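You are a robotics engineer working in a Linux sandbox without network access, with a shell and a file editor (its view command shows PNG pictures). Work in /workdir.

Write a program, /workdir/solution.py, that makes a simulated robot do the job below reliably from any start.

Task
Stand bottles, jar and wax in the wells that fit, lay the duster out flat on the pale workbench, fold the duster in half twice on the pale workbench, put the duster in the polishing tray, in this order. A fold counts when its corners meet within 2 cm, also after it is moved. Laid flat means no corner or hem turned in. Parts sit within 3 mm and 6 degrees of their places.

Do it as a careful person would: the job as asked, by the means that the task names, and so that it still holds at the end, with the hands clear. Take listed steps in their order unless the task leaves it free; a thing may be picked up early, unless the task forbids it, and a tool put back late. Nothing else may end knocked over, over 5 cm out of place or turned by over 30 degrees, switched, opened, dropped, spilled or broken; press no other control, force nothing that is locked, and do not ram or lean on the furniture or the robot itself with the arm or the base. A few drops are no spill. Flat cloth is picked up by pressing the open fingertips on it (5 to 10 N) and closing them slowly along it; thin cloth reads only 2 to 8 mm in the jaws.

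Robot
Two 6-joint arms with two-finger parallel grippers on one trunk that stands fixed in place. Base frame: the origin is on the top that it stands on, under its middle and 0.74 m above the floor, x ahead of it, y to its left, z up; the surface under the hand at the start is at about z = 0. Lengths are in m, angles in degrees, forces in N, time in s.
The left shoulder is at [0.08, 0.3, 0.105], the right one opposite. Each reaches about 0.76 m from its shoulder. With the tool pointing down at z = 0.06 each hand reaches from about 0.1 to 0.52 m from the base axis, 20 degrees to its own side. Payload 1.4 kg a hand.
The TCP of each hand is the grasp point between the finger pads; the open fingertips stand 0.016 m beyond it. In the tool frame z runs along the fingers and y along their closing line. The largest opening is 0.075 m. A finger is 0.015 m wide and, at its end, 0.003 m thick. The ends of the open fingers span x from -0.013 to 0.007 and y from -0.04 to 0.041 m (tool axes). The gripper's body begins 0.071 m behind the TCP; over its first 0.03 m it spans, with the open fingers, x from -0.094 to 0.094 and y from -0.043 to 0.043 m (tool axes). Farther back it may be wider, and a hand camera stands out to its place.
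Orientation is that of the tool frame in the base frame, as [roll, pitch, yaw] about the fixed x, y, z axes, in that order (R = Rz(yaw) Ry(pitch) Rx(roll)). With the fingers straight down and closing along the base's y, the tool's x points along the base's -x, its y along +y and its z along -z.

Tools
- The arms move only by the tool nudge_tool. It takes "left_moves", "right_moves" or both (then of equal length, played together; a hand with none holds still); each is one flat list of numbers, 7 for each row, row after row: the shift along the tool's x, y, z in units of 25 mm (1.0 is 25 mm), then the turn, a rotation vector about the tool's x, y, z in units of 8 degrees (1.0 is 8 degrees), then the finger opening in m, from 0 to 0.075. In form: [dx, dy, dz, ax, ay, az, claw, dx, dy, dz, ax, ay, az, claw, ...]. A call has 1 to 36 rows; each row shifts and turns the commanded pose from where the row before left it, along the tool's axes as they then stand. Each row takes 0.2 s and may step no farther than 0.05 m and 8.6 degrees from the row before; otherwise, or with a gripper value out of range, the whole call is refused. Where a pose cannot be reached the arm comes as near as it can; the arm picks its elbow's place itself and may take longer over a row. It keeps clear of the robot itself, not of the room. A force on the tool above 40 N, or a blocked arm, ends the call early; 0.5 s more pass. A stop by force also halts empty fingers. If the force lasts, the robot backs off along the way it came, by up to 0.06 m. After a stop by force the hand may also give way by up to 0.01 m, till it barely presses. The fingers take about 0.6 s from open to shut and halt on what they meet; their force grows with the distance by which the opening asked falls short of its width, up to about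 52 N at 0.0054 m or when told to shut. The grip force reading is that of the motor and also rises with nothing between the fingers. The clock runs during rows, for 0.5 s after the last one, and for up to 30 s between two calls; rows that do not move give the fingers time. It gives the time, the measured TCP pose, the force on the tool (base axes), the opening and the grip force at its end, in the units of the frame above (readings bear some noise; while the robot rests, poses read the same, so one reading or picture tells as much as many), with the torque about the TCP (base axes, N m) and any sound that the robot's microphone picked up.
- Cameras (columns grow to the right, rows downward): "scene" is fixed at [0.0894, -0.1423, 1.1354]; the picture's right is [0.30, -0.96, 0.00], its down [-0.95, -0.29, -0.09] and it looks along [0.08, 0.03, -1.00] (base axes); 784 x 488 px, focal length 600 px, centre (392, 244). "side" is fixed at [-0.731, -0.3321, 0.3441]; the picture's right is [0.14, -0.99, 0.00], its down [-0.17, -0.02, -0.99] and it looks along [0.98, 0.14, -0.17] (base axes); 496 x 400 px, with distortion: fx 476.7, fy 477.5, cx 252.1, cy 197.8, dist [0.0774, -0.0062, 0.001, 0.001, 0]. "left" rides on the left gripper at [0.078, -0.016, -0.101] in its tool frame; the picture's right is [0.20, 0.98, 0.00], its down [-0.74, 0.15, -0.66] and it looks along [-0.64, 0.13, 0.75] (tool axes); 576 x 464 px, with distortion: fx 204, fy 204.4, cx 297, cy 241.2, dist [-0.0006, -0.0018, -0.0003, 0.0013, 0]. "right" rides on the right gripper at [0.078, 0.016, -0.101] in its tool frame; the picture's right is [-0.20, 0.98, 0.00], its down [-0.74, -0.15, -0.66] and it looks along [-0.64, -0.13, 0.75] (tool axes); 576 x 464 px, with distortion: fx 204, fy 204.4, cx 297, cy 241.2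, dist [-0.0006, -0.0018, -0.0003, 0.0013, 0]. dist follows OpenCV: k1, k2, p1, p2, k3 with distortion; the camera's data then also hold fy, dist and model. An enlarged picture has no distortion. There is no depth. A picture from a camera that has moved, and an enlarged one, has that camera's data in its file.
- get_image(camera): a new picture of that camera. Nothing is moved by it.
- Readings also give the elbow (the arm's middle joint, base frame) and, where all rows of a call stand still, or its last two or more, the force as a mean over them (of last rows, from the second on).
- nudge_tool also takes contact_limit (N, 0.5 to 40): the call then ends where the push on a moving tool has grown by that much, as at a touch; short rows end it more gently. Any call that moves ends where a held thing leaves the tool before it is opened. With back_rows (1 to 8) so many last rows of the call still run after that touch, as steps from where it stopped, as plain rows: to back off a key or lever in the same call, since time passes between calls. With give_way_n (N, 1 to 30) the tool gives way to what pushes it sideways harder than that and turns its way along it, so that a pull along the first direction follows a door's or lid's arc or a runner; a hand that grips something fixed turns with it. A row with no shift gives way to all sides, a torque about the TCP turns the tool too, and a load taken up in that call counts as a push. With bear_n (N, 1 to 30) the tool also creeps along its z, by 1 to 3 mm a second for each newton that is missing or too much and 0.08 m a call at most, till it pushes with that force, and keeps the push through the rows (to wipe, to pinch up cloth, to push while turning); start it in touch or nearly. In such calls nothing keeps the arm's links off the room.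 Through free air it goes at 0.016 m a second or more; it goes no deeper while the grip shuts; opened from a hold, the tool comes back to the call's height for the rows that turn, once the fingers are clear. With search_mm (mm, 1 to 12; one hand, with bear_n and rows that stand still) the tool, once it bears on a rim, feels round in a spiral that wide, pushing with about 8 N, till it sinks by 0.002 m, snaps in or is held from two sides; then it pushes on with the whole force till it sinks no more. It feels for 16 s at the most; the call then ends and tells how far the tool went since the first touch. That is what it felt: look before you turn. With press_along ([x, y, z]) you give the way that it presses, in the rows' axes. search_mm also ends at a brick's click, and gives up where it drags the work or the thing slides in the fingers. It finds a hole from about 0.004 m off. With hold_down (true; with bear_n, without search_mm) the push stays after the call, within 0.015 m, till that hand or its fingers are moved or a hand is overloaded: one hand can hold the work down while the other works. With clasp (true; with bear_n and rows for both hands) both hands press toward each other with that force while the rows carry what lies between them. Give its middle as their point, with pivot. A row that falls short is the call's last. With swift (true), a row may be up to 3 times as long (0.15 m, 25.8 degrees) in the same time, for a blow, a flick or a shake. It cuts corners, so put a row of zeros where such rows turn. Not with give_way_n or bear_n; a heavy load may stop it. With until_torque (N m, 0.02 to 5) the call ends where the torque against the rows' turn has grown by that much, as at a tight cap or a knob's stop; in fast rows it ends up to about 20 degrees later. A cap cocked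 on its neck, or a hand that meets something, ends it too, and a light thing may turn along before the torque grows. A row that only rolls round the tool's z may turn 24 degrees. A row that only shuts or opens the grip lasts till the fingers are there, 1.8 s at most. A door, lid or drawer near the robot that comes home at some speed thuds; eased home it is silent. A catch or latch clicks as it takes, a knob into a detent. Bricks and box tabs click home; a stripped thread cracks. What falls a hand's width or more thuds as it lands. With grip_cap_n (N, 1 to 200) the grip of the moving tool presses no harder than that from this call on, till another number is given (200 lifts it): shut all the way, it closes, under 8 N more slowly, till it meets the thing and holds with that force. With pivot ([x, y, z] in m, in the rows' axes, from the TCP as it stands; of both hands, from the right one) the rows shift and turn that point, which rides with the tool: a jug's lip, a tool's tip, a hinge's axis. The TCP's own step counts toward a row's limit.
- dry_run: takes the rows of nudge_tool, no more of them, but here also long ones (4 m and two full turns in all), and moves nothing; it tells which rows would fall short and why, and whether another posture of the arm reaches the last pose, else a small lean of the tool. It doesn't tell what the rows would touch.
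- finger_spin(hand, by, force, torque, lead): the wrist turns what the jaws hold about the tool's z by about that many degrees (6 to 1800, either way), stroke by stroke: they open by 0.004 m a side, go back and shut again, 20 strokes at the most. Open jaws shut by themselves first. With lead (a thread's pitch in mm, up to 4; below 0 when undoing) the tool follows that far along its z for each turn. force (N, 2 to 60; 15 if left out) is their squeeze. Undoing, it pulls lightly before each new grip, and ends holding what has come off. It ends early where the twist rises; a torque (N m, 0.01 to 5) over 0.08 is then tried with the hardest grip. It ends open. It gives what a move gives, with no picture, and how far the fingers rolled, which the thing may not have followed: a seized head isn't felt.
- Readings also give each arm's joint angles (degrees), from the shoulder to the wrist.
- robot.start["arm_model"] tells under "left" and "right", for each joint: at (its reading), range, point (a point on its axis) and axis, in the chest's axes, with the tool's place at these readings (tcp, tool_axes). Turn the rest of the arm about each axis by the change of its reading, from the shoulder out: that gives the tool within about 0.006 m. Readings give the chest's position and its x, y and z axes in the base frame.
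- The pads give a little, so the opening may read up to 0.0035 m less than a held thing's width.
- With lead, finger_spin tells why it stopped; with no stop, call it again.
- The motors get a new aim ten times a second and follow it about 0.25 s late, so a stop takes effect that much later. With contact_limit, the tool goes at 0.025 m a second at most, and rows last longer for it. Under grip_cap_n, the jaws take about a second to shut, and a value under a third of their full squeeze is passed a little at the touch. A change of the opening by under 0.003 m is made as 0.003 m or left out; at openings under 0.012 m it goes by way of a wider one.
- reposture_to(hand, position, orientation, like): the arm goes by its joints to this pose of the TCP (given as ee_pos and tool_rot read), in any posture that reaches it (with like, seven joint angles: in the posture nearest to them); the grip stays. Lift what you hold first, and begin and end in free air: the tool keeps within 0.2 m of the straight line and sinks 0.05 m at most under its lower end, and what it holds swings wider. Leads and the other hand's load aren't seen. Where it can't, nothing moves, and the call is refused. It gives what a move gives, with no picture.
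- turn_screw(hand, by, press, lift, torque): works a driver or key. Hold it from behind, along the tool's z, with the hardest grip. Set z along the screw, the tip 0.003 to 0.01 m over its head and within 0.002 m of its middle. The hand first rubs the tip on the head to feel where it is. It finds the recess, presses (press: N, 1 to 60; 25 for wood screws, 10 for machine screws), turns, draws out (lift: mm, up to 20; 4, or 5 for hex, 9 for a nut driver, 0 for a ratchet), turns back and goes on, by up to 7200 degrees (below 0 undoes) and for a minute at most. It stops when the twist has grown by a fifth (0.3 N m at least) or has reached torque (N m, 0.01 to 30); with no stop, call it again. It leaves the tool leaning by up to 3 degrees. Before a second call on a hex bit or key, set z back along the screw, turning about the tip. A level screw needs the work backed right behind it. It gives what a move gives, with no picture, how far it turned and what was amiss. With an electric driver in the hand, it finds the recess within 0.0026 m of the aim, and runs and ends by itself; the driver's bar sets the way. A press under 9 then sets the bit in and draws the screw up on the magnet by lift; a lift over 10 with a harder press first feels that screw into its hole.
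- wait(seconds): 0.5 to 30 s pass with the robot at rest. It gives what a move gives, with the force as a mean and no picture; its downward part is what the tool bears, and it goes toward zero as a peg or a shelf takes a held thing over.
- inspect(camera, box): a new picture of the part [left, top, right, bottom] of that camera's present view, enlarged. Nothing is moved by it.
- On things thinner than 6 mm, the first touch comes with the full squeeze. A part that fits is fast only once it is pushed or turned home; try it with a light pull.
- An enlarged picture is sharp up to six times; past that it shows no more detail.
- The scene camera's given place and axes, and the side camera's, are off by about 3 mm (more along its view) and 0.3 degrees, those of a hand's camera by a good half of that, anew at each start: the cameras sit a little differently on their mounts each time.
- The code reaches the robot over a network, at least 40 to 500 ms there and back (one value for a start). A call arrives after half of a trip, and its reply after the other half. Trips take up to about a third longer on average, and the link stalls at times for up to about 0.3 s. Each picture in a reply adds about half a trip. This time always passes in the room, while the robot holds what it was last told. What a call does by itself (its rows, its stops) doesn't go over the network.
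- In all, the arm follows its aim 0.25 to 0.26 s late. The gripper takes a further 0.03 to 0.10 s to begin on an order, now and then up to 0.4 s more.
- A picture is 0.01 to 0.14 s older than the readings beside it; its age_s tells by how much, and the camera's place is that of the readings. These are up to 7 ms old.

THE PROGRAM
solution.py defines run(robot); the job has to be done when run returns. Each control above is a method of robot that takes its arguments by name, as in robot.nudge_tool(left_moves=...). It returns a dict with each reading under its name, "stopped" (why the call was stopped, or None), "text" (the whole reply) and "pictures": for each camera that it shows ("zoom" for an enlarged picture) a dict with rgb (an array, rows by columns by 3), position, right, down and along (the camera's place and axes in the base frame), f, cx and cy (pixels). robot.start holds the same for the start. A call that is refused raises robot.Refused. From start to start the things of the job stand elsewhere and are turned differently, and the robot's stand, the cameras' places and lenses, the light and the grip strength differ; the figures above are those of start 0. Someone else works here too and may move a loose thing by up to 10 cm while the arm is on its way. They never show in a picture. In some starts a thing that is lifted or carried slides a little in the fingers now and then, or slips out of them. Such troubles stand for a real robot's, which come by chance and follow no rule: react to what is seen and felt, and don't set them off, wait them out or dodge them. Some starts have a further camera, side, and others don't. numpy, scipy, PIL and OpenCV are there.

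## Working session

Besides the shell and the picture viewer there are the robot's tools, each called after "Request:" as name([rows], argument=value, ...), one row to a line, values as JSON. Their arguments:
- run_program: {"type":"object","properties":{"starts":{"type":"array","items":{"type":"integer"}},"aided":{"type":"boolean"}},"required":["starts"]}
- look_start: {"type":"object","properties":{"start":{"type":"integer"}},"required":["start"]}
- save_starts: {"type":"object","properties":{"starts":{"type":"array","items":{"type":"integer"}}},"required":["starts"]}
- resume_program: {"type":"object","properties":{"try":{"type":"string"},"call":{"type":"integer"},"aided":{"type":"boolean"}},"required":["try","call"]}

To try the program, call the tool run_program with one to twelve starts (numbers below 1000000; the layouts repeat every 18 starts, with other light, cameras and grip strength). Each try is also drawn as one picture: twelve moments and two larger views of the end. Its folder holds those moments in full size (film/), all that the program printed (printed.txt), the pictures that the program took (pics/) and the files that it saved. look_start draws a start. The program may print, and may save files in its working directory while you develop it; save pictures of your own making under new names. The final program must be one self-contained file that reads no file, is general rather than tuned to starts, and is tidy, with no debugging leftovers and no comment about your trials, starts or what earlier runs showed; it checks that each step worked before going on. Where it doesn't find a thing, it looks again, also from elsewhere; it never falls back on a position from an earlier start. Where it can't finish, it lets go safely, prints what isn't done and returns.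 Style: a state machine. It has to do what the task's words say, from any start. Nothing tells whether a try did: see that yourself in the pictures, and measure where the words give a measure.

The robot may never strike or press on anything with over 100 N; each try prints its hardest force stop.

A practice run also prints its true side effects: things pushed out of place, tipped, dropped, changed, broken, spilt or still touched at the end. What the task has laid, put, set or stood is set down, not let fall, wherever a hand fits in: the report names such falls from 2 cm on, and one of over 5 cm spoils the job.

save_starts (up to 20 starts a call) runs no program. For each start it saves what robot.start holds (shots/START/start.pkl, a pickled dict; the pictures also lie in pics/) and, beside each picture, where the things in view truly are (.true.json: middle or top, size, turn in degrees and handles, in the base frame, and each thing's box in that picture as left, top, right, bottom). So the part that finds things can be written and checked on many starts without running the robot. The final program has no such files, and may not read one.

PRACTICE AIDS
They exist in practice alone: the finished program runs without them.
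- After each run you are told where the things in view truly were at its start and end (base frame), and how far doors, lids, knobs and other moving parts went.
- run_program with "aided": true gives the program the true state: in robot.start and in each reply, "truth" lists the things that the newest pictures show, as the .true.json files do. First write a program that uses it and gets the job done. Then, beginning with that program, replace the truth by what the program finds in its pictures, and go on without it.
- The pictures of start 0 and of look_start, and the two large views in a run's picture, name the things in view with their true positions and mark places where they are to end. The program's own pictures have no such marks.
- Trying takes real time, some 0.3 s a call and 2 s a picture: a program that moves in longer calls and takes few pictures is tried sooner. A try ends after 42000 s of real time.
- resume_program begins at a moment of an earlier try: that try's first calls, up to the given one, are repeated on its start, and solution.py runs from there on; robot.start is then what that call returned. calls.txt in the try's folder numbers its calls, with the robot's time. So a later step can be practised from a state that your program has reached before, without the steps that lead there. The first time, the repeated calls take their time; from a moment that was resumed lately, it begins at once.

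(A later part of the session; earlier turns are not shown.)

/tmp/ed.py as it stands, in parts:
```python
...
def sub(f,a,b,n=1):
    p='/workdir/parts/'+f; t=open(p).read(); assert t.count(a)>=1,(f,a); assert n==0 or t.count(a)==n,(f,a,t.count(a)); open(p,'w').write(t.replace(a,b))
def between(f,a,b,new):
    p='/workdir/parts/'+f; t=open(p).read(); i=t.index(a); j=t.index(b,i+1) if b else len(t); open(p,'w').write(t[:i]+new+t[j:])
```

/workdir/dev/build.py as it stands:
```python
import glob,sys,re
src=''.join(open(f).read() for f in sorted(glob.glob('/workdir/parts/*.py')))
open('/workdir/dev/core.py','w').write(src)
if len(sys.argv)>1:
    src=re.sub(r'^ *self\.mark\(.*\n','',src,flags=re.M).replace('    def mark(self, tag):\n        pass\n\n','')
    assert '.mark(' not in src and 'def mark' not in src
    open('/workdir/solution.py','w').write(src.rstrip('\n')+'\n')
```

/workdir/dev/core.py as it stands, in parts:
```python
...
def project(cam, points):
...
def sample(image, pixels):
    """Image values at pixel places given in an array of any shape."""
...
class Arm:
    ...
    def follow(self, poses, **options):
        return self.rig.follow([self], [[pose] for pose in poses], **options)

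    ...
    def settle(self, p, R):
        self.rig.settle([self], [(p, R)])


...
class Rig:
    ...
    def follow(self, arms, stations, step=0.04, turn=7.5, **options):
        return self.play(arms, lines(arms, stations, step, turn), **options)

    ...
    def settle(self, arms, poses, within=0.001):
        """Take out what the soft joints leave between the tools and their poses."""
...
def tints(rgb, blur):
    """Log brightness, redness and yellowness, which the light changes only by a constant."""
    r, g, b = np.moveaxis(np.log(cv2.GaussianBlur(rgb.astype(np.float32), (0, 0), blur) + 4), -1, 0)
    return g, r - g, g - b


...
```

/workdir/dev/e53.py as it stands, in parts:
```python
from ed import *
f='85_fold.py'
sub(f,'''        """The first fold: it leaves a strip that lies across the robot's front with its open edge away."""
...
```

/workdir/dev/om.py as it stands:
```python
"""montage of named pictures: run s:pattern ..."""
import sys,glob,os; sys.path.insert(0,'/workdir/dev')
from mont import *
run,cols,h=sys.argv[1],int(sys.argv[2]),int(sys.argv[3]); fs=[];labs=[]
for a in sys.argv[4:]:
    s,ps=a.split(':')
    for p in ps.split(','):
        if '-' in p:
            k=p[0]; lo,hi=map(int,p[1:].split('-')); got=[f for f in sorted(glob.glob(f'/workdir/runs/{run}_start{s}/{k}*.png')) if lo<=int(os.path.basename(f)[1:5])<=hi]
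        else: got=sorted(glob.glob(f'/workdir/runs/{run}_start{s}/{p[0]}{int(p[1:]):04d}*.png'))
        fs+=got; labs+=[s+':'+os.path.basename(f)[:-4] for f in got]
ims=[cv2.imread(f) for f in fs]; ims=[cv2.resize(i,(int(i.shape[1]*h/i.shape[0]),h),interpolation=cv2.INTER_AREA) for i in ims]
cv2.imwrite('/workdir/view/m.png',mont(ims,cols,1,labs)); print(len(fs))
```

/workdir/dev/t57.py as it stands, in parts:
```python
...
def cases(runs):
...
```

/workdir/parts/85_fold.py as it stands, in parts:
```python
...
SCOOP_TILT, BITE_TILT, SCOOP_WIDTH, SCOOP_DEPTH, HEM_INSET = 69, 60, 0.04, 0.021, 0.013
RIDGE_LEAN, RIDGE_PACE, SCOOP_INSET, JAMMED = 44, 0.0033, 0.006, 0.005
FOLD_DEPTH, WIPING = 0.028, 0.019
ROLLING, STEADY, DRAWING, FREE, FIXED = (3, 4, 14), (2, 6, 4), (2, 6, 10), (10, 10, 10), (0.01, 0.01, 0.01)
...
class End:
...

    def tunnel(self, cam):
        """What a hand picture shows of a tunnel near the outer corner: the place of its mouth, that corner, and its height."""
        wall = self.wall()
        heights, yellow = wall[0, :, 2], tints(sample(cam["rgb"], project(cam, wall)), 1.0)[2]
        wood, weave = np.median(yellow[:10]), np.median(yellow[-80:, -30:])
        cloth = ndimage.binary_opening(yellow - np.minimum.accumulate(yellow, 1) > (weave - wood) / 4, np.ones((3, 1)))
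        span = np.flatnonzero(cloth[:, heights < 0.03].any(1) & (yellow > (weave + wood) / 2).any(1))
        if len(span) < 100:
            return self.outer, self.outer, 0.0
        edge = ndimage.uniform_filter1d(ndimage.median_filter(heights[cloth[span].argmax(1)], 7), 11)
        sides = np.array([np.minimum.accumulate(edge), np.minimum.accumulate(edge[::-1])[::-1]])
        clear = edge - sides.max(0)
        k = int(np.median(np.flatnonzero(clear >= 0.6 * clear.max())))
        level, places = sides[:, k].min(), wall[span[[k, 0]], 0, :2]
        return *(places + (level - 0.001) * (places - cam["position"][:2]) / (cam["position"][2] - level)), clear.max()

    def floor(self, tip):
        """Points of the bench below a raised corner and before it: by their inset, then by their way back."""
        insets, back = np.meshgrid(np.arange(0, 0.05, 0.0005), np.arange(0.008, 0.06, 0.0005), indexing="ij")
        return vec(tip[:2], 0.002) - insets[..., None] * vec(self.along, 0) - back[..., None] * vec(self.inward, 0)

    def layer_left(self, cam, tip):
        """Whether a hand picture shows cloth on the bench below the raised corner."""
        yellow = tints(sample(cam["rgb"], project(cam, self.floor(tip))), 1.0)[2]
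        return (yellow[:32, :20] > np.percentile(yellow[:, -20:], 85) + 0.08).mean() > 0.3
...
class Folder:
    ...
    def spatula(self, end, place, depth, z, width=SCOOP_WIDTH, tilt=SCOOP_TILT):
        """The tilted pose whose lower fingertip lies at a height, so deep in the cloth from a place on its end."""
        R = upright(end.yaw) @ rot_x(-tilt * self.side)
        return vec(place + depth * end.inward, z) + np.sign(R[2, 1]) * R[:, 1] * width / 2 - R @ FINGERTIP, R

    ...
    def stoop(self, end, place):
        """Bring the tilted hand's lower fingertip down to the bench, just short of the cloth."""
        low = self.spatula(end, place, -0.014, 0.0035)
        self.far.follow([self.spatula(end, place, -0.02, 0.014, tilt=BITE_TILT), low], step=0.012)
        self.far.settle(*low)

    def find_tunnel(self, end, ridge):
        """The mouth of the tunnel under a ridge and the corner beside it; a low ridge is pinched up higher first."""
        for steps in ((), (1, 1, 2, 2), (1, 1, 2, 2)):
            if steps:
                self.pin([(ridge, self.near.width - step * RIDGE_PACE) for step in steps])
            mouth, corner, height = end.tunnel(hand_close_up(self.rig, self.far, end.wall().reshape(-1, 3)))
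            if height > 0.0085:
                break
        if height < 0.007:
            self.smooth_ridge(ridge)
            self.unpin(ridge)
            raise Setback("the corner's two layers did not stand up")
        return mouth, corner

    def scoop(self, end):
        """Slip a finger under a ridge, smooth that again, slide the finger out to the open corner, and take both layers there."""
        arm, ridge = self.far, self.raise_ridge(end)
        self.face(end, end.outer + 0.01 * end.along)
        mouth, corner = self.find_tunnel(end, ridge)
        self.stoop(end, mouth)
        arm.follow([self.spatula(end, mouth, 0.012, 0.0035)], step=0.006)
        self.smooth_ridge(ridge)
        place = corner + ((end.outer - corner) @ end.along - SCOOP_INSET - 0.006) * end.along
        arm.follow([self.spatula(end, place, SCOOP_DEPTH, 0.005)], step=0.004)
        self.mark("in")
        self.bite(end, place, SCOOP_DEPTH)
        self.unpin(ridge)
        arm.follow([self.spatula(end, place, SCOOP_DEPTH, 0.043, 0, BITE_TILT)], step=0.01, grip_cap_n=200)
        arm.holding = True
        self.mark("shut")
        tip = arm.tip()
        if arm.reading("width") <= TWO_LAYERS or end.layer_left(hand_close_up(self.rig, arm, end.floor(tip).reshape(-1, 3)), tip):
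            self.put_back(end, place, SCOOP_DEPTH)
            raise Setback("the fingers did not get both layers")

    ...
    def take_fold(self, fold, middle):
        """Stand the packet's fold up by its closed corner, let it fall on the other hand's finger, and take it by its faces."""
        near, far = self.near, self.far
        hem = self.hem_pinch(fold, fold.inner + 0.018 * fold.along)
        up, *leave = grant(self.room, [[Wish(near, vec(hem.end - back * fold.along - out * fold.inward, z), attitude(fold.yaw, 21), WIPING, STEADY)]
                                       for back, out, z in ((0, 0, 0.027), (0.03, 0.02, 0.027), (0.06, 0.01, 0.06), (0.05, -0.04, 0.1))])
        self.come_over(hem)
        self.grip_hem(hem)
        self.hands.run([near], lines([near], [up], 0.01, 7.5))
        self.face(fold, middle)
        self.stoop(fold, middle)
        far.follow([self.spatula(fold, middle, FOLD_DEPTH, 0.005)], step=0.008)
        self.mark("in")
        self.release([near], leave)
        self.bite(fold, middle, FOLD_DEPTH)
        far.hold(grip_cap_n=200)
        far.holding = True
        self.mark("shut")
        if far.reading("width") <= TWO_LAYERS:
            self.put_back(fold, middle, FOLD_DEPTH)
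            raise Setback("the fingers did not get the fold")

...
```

View /workdir/view/m.png

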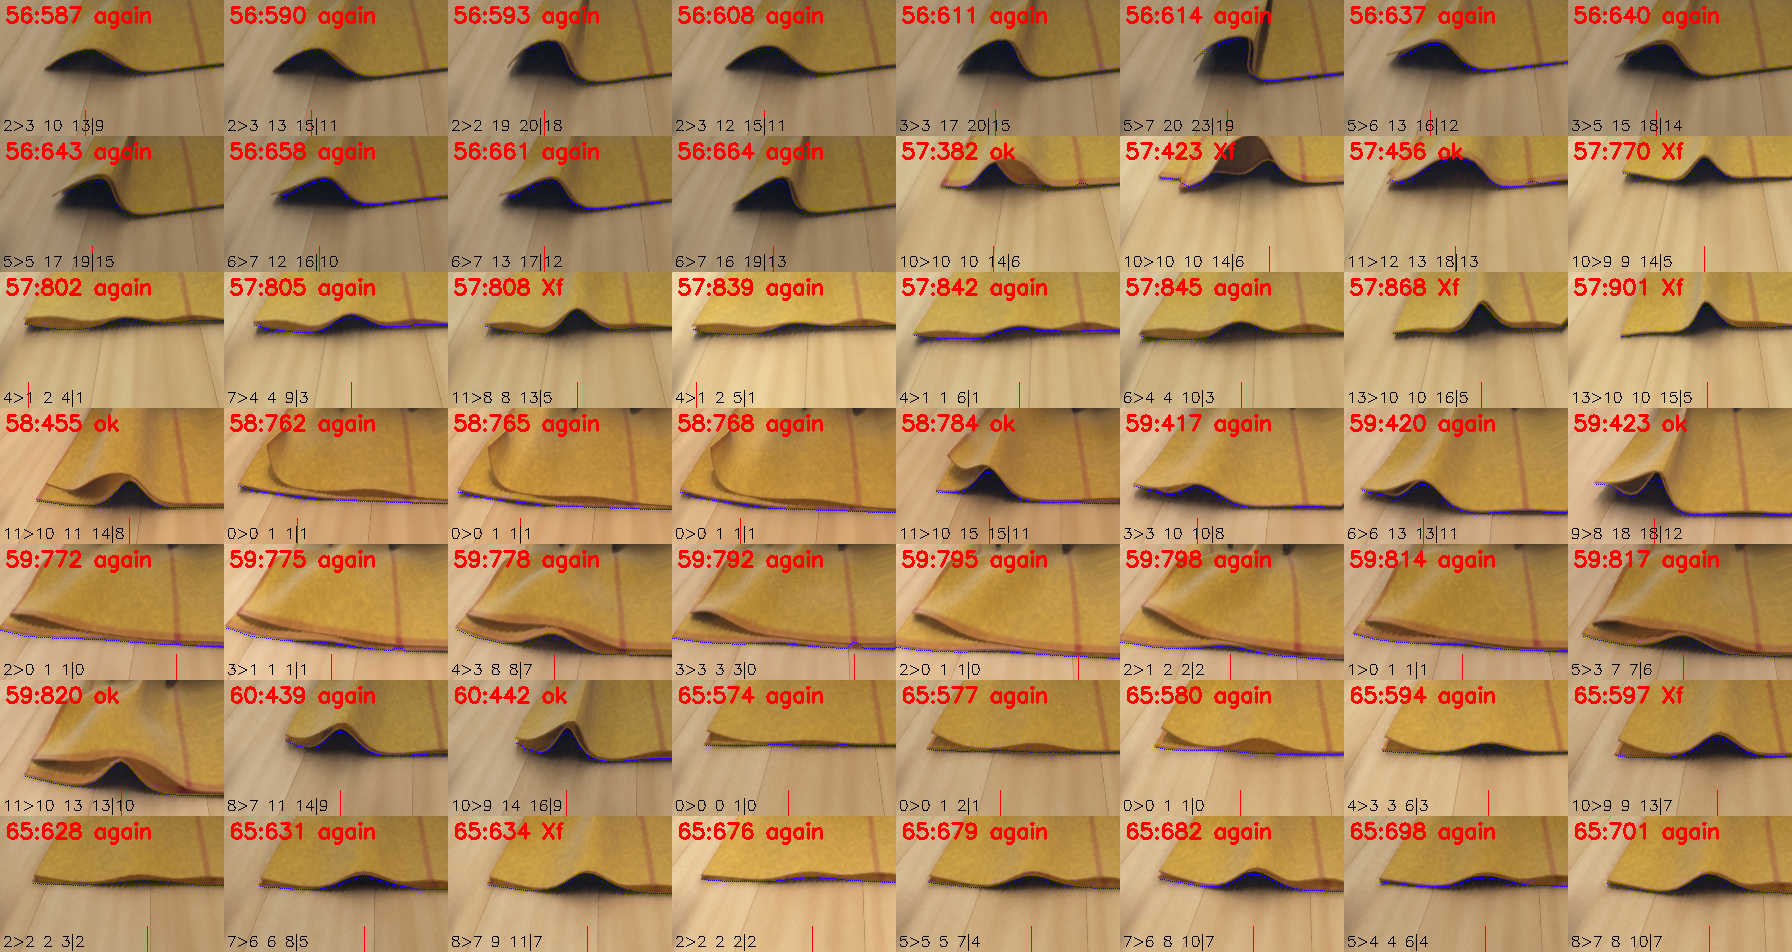

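```bash
cd /workdir; cat > dev/e54.py <<'EOF'
from ed import *
f='85_fold.py'
between(f,'    def tunnel(self, cam):','    def floor(self, tip):','''    def tunnel(self, cam):
        """What a hand picture shows of a tunnel near the outer corner: its mouth, that corner, and the height free for a finger.

        The hem stands as high as it rises above both its flanks, or above the inner one if it has that much shade below it.
        """
        wall = self.wall()
        rgb, heights = sample(cam["rgb"], project(cam, wall)), wall[0, :, 2]
        yellow, light = tints(rgb, 1.0)[2], ndimage.gaussian_filter(rgb.sum(2, dtype=float), 1)
        wood, weave = np.median(yellow[:10]), np.median(yellow[-80:, -30:])
        cloth = ndimage.binary_opening(yellow - np.minimum.accumulate(yellow, 1) > (weave - wood) / 4, np.ones((3, 1)))
        span = np.flatnonzero((cloth & (yellow > (2 * wood + weave) / 3))[:, heights < 0.036].any(1))
        if len(span) < 100:
            return self.outer, self.outer, 0.0
        hem = heights[cloth[span].argmax(1)]
        shade = 0.0005 * ((light[span] < 0.62 * np.median(light[:, :20])) & (heights < hem[:, None])).sum(1)
        hem, shade = (ndimage.uniform_filter1d(ndimage.median_filter(profile, 7), 11) for profile in (hem, shade))
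        outer, inner = hem - np.minimum.accumulate(hem), hem - np.minimum.accumulate(hem[::-1])[::-1]
        clear = np.minimum(inner, np.maximum(outer, shade))
        k = int(np.median(np.flatnonzero(clear >= 0.7 * clear.max())))
        level, places = hem[k] - clear[k], wall[span[[k, 0]], 0, :2]
        places += (level - 0.001) * (places - cam["position"][:2]) / (cam["position"][2] - level)
        return *places, ndimage.minimum_filter1d(clear, 21).max()

''')
sub(f,'''        """Bring the tilted hand's lower fingertip down to the bench, just short of the cloth."""
        low = self.spatula(end, place, -0.014, 0.0035)
        self.far.follow([self.spatula(end, place, -0.02, 0.014, tilt=BITE_TILT), low], step=0.012)
        self.far.settle(*low)
''','''        """Bring the tilted hand's lower fingertip down on the bench, just short of the cloth."""
        low = self.spatula(end, place, -0.014, 0.009)
        self.far.follow([self.spatula(end, place, -0.02, 0.016, tilt=BITE_TILT), low], step=0.012)
        self.far.settle(*low)
        self.far.follow([self.spatula(end, place, -0.012, GRAZING)])
''')
sub(f,"if height > 0.0085:","if height > 0.008:")
sub(f,"if height < 0.007:","if height < 0.005:")
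sub(f,"self.spatula(end, mouth, 0.012, 0.0035)","self.spatula(end, mouth, 0.012, GRAZING)")
sub(f,"self.spatula(end, place, SCOOP_DEPTH, 0.005)], step=0.004)","self.spatula(end, place, SCOOP_DEPTH, GRAZING + 0.002)], step=0.004)")
sub(f,"self.spatula(fold, middle, FOLD_DEPTH, 0.005)], step=0.008)","self.spatula(fold, middle, FOLD_DEPTH, GRAZING + 0.002)], step=0.008)")
sub(f,"FOLD_DEPTH, WIPING = 0.028, 0.019","FOLD_DEPTH, WIPING, GRAZING = 0.028, 0.019, -0.001")
EOF
cd dev; cat ed.py; python3 e54.py; cd ..; python3 dev/build.py; cat > dev/t60.py <<'EOF'
from t57 import *
for name,cam,e,h,res in cases(['143','148']):
    if res in('ok','Xf'):
        m,c,hh=e.tunnel(cam); print(name,res,h,'>%.1f'%(1000*hh),np.rint(1000*(m-e.outer)),np.rint(1000*(c-e.outer)))
EOF
dev/py dev/t60.py; python3 dev/om.py 148 4 420 57:v509 60:v536 55:v664 45:v571,v604 58:v849,v886 44:v468; cat dev/t54.py
```

```text
import re
def sub(f,a,b,n=1):
    p='/workdir/parts/'+f; t=open(p).read(); assert t.count(a)>=1,(f,a); assert n==0 or t.count(a)==n,(f,a,t.count(a)); open(p,'w').write(t.replace(a,b))
def between(f,a,b,new):
    p='/workdir/parts/'+f; t=open(p).read(); i=t.index(a); j=t.index(b,i+1) if b else len(t); open(p,'w').write(t[:i]+new+t[j:])
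143:18:835 ok 10 >8.5 [-58.  -2.] [-21.  -1.]
143:20:444 ok 13 >5.9 [-59.   8.] [-12.   7.]
143:21:541 ok 7 >9.8 [-34.   9.] [-8.  9.]
143:35:431 ok 11 >9.0 [-39.  -3.] [-15.  -4.]
148:44:417 ok 7 >7.6 [-41.   6.] [-16.   6.]
148:45:499 ok 9 >9.0 [-34. -15.] [-15. -15.]
148:54:555 Xf 11 >12.4 [-35.  -6.] [-8. -4.]
148:54:591 ok 13 >14.9 [-43.  -6.] [-19.  -4.]
148:55:564 ok 13 >11.1 [-44.  -6.] [-16.  -7.]
148:57:382 ok 10 >6.3 [-33.  11.] [-7. 12.]
148:57:423 Xf 10 >6.1 [-62.  12.] [-1. 15.]
148:57:456 ok 11 >13.1 [-41.  11.] [-5. 13.]
148:57:770 Xf 10 >5.6 [-54.  16.] [-8. 17.]
148:57:808 Xf 11 >5.6 [-52.   9.] [-2. 10.]
148:57:868 Xf 13 >5.7 [-56.  12.] [-8. 11.]
148:57:901 Xf 13 >5.5 [-56.  12.] [-9. 11.]
148:58:455 ok 11 >8.9 [-54.  -6.] [-12.  -9.]
148:58:784 ok 11 >11.2 [-37.  -6.] [-12.  -8.]
148:59:423 ok 9 >12.0 [-36. -11.] [-10. -12.]
148:59:820 ok 11 >10.5 [-51. -15.] [ -9. -16.]
148:60:442 ok 10 >9.4 [-48.  -0.] [-23.  -1.]
148:65:597 Xf 10 >7.9 [-62.  -2.] [-12.   0.]
148:65:634 Xf 8 >7.8 [-57.  -4.] [-8. -1.]
148:65:704 Xf 9 >8.8 [-59.   1.] [-12.  -0.]
8
from smoke import *
import re
from ds import looks
P=pickle.load(open('/tmp/packets.pkl','rb'))
out=[]
for name,state,o,C in P:
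    side=1 if (C[:,1].mean() if C.any() else 1)>o.middle[1] else -1
    out.append('%d%s'%(1000*max(dist(a,b) for a in C for b in C),'+' if is_packet(o) and corners_meet(o,side,state in('return_tray','fetch_duster')) else '-'))
print(*out)
class R:
    def __init__(s,cam): s.cam=cam; s.scene=cam
    def close_up(s,*a): return s.cam
def test(f,exp,side):
    F=Folder.__new__(Folder); cam=load(f); F.rig=R(cam); F.side=side; F.room=type('r',(),{'arm_mask':lambda s,c:(tints(c['rgb'],1)[0]<4.3).astype(np.uint8)})()
    t0=time.time(); c,y=F.lying_end(vec(exp),.175); print(f[14:],mm(c),y,'%.2fs'%(time.time()-t0),end=' ')
test('/workdir/runs/146_start44/pics/768_zoom.png',(.335,.07),1); print()
test('/workdir/runs/146_start45/pics/736_zoom.png',(.335,.07),1); print()
for d in sorted(glob.glob('/workdir/runs/1[2-4]*/log.txt')):
    for l in open(d):
        m=re.match(r'(\d+) +lying (\w+) (\S+) (\S+) expected (\S+) (\S+)',l)
        if m and eval(m[5])[0]>280 and os.path.exists(f:=d[:-7]+f'v{int(m[1]):04d}_scenez.png'):
            C=np.array(eval(m[6])); test(f,np.array(eval(m[5]))/1000,int(np.sign(eval(m[5])[1]))); print('old',m[3],m[4],'true',C[np.argsort(C[:,2])[:2],:2].tolist())
```

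View /workdir/view/m.png

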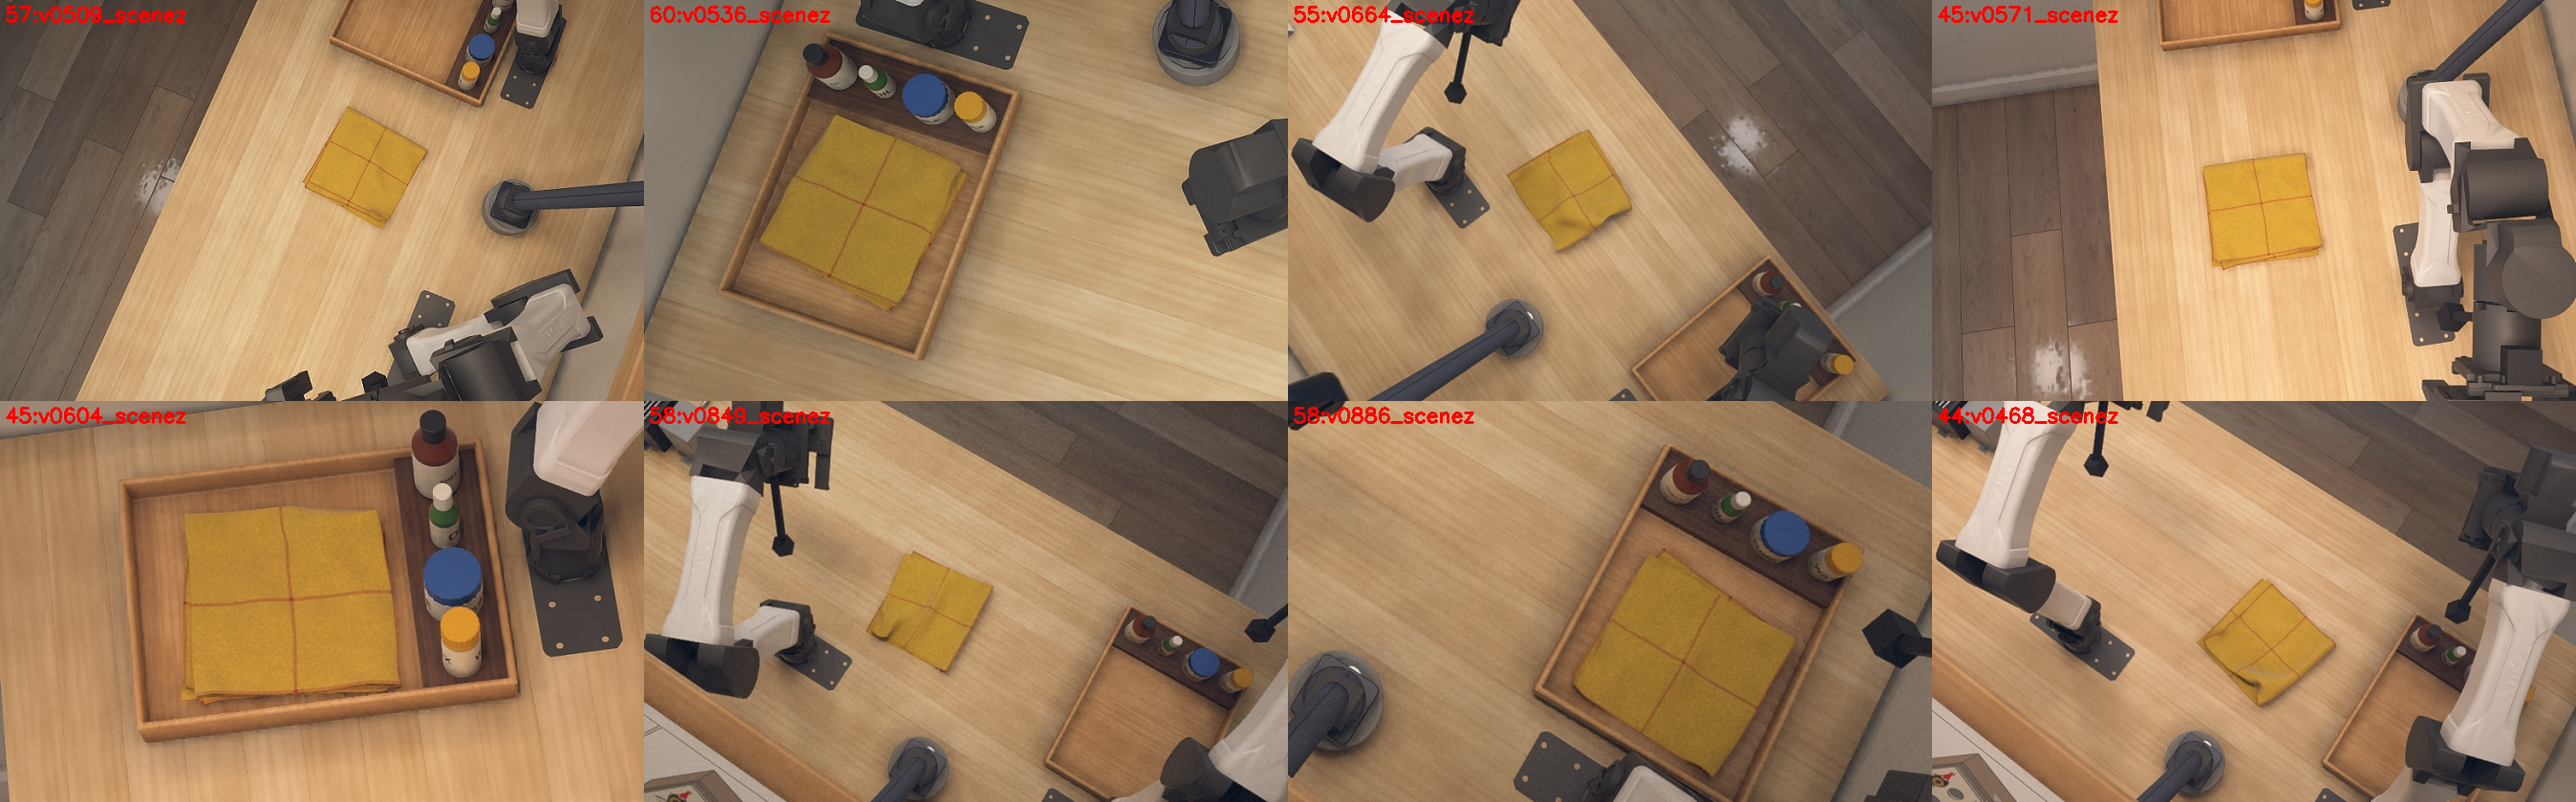

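```bash
cd /workdir; wc -l parts/*.py; ls dev | head -100
```

```text
   162 parts/10_base.py
   275 parts/20_arm.py
   336 parts/30_tray.py
   248 parts/40_room.py
   123 parts/50_slide.py
   176 parts/55_wells.py
   213 parts/60_cloth.py
   206 parts/70_hands.py
   234 parts/80_spread.py
   453 parts/85_fold.py
   184 parts/90_job.py
  2610 total
__pycache__
arm1.py
arm2.py
ba.py
build.py
cal1.pkl
cal1.py
cal2.pkl
cal3.pkl
cam.py
core.py
cs.py
cz.py
dry.py
ds.py
e50.py
e51.py
e52.py
e53.py
e54.py
ed.py
ex.py
exp.py
f1.py
f10.py
f11.py
f12.py
f13.py
f2.py
f3.py
f4.py
f5.py
f6.py
f7.py
f8.py
f9.py
fing.py
flat.py
g1.py
g1dry.py
g2.py
g3.py
h.py
kin.py
last.sh
lays.py
lg.py
lib.py
mont.py
mv.py
off.py
om.py
pick.py
py
reach.py
rp.py
sl.py
smoke.py
sol_batch.py
solution_wrapper.py
sp.py
sq.py
t1.py
t10.py
t11.py
t12.py
t13.py
t14.py
t2.py
t20.py
t21.py
t22.py
t23.py
t24.py
t25.py
t26.py
t27.py
t28.py
t29.py
t3.py
t30.py
t31.py
t4.py
t40.py
t41.py
t42.py
t43.py
t44.py
t45.py
t46.py
t47.py
t48.py
t49.py
t5.py
t50.py
t51.py
t52.py
t53.py
t54.py
t55.py
```

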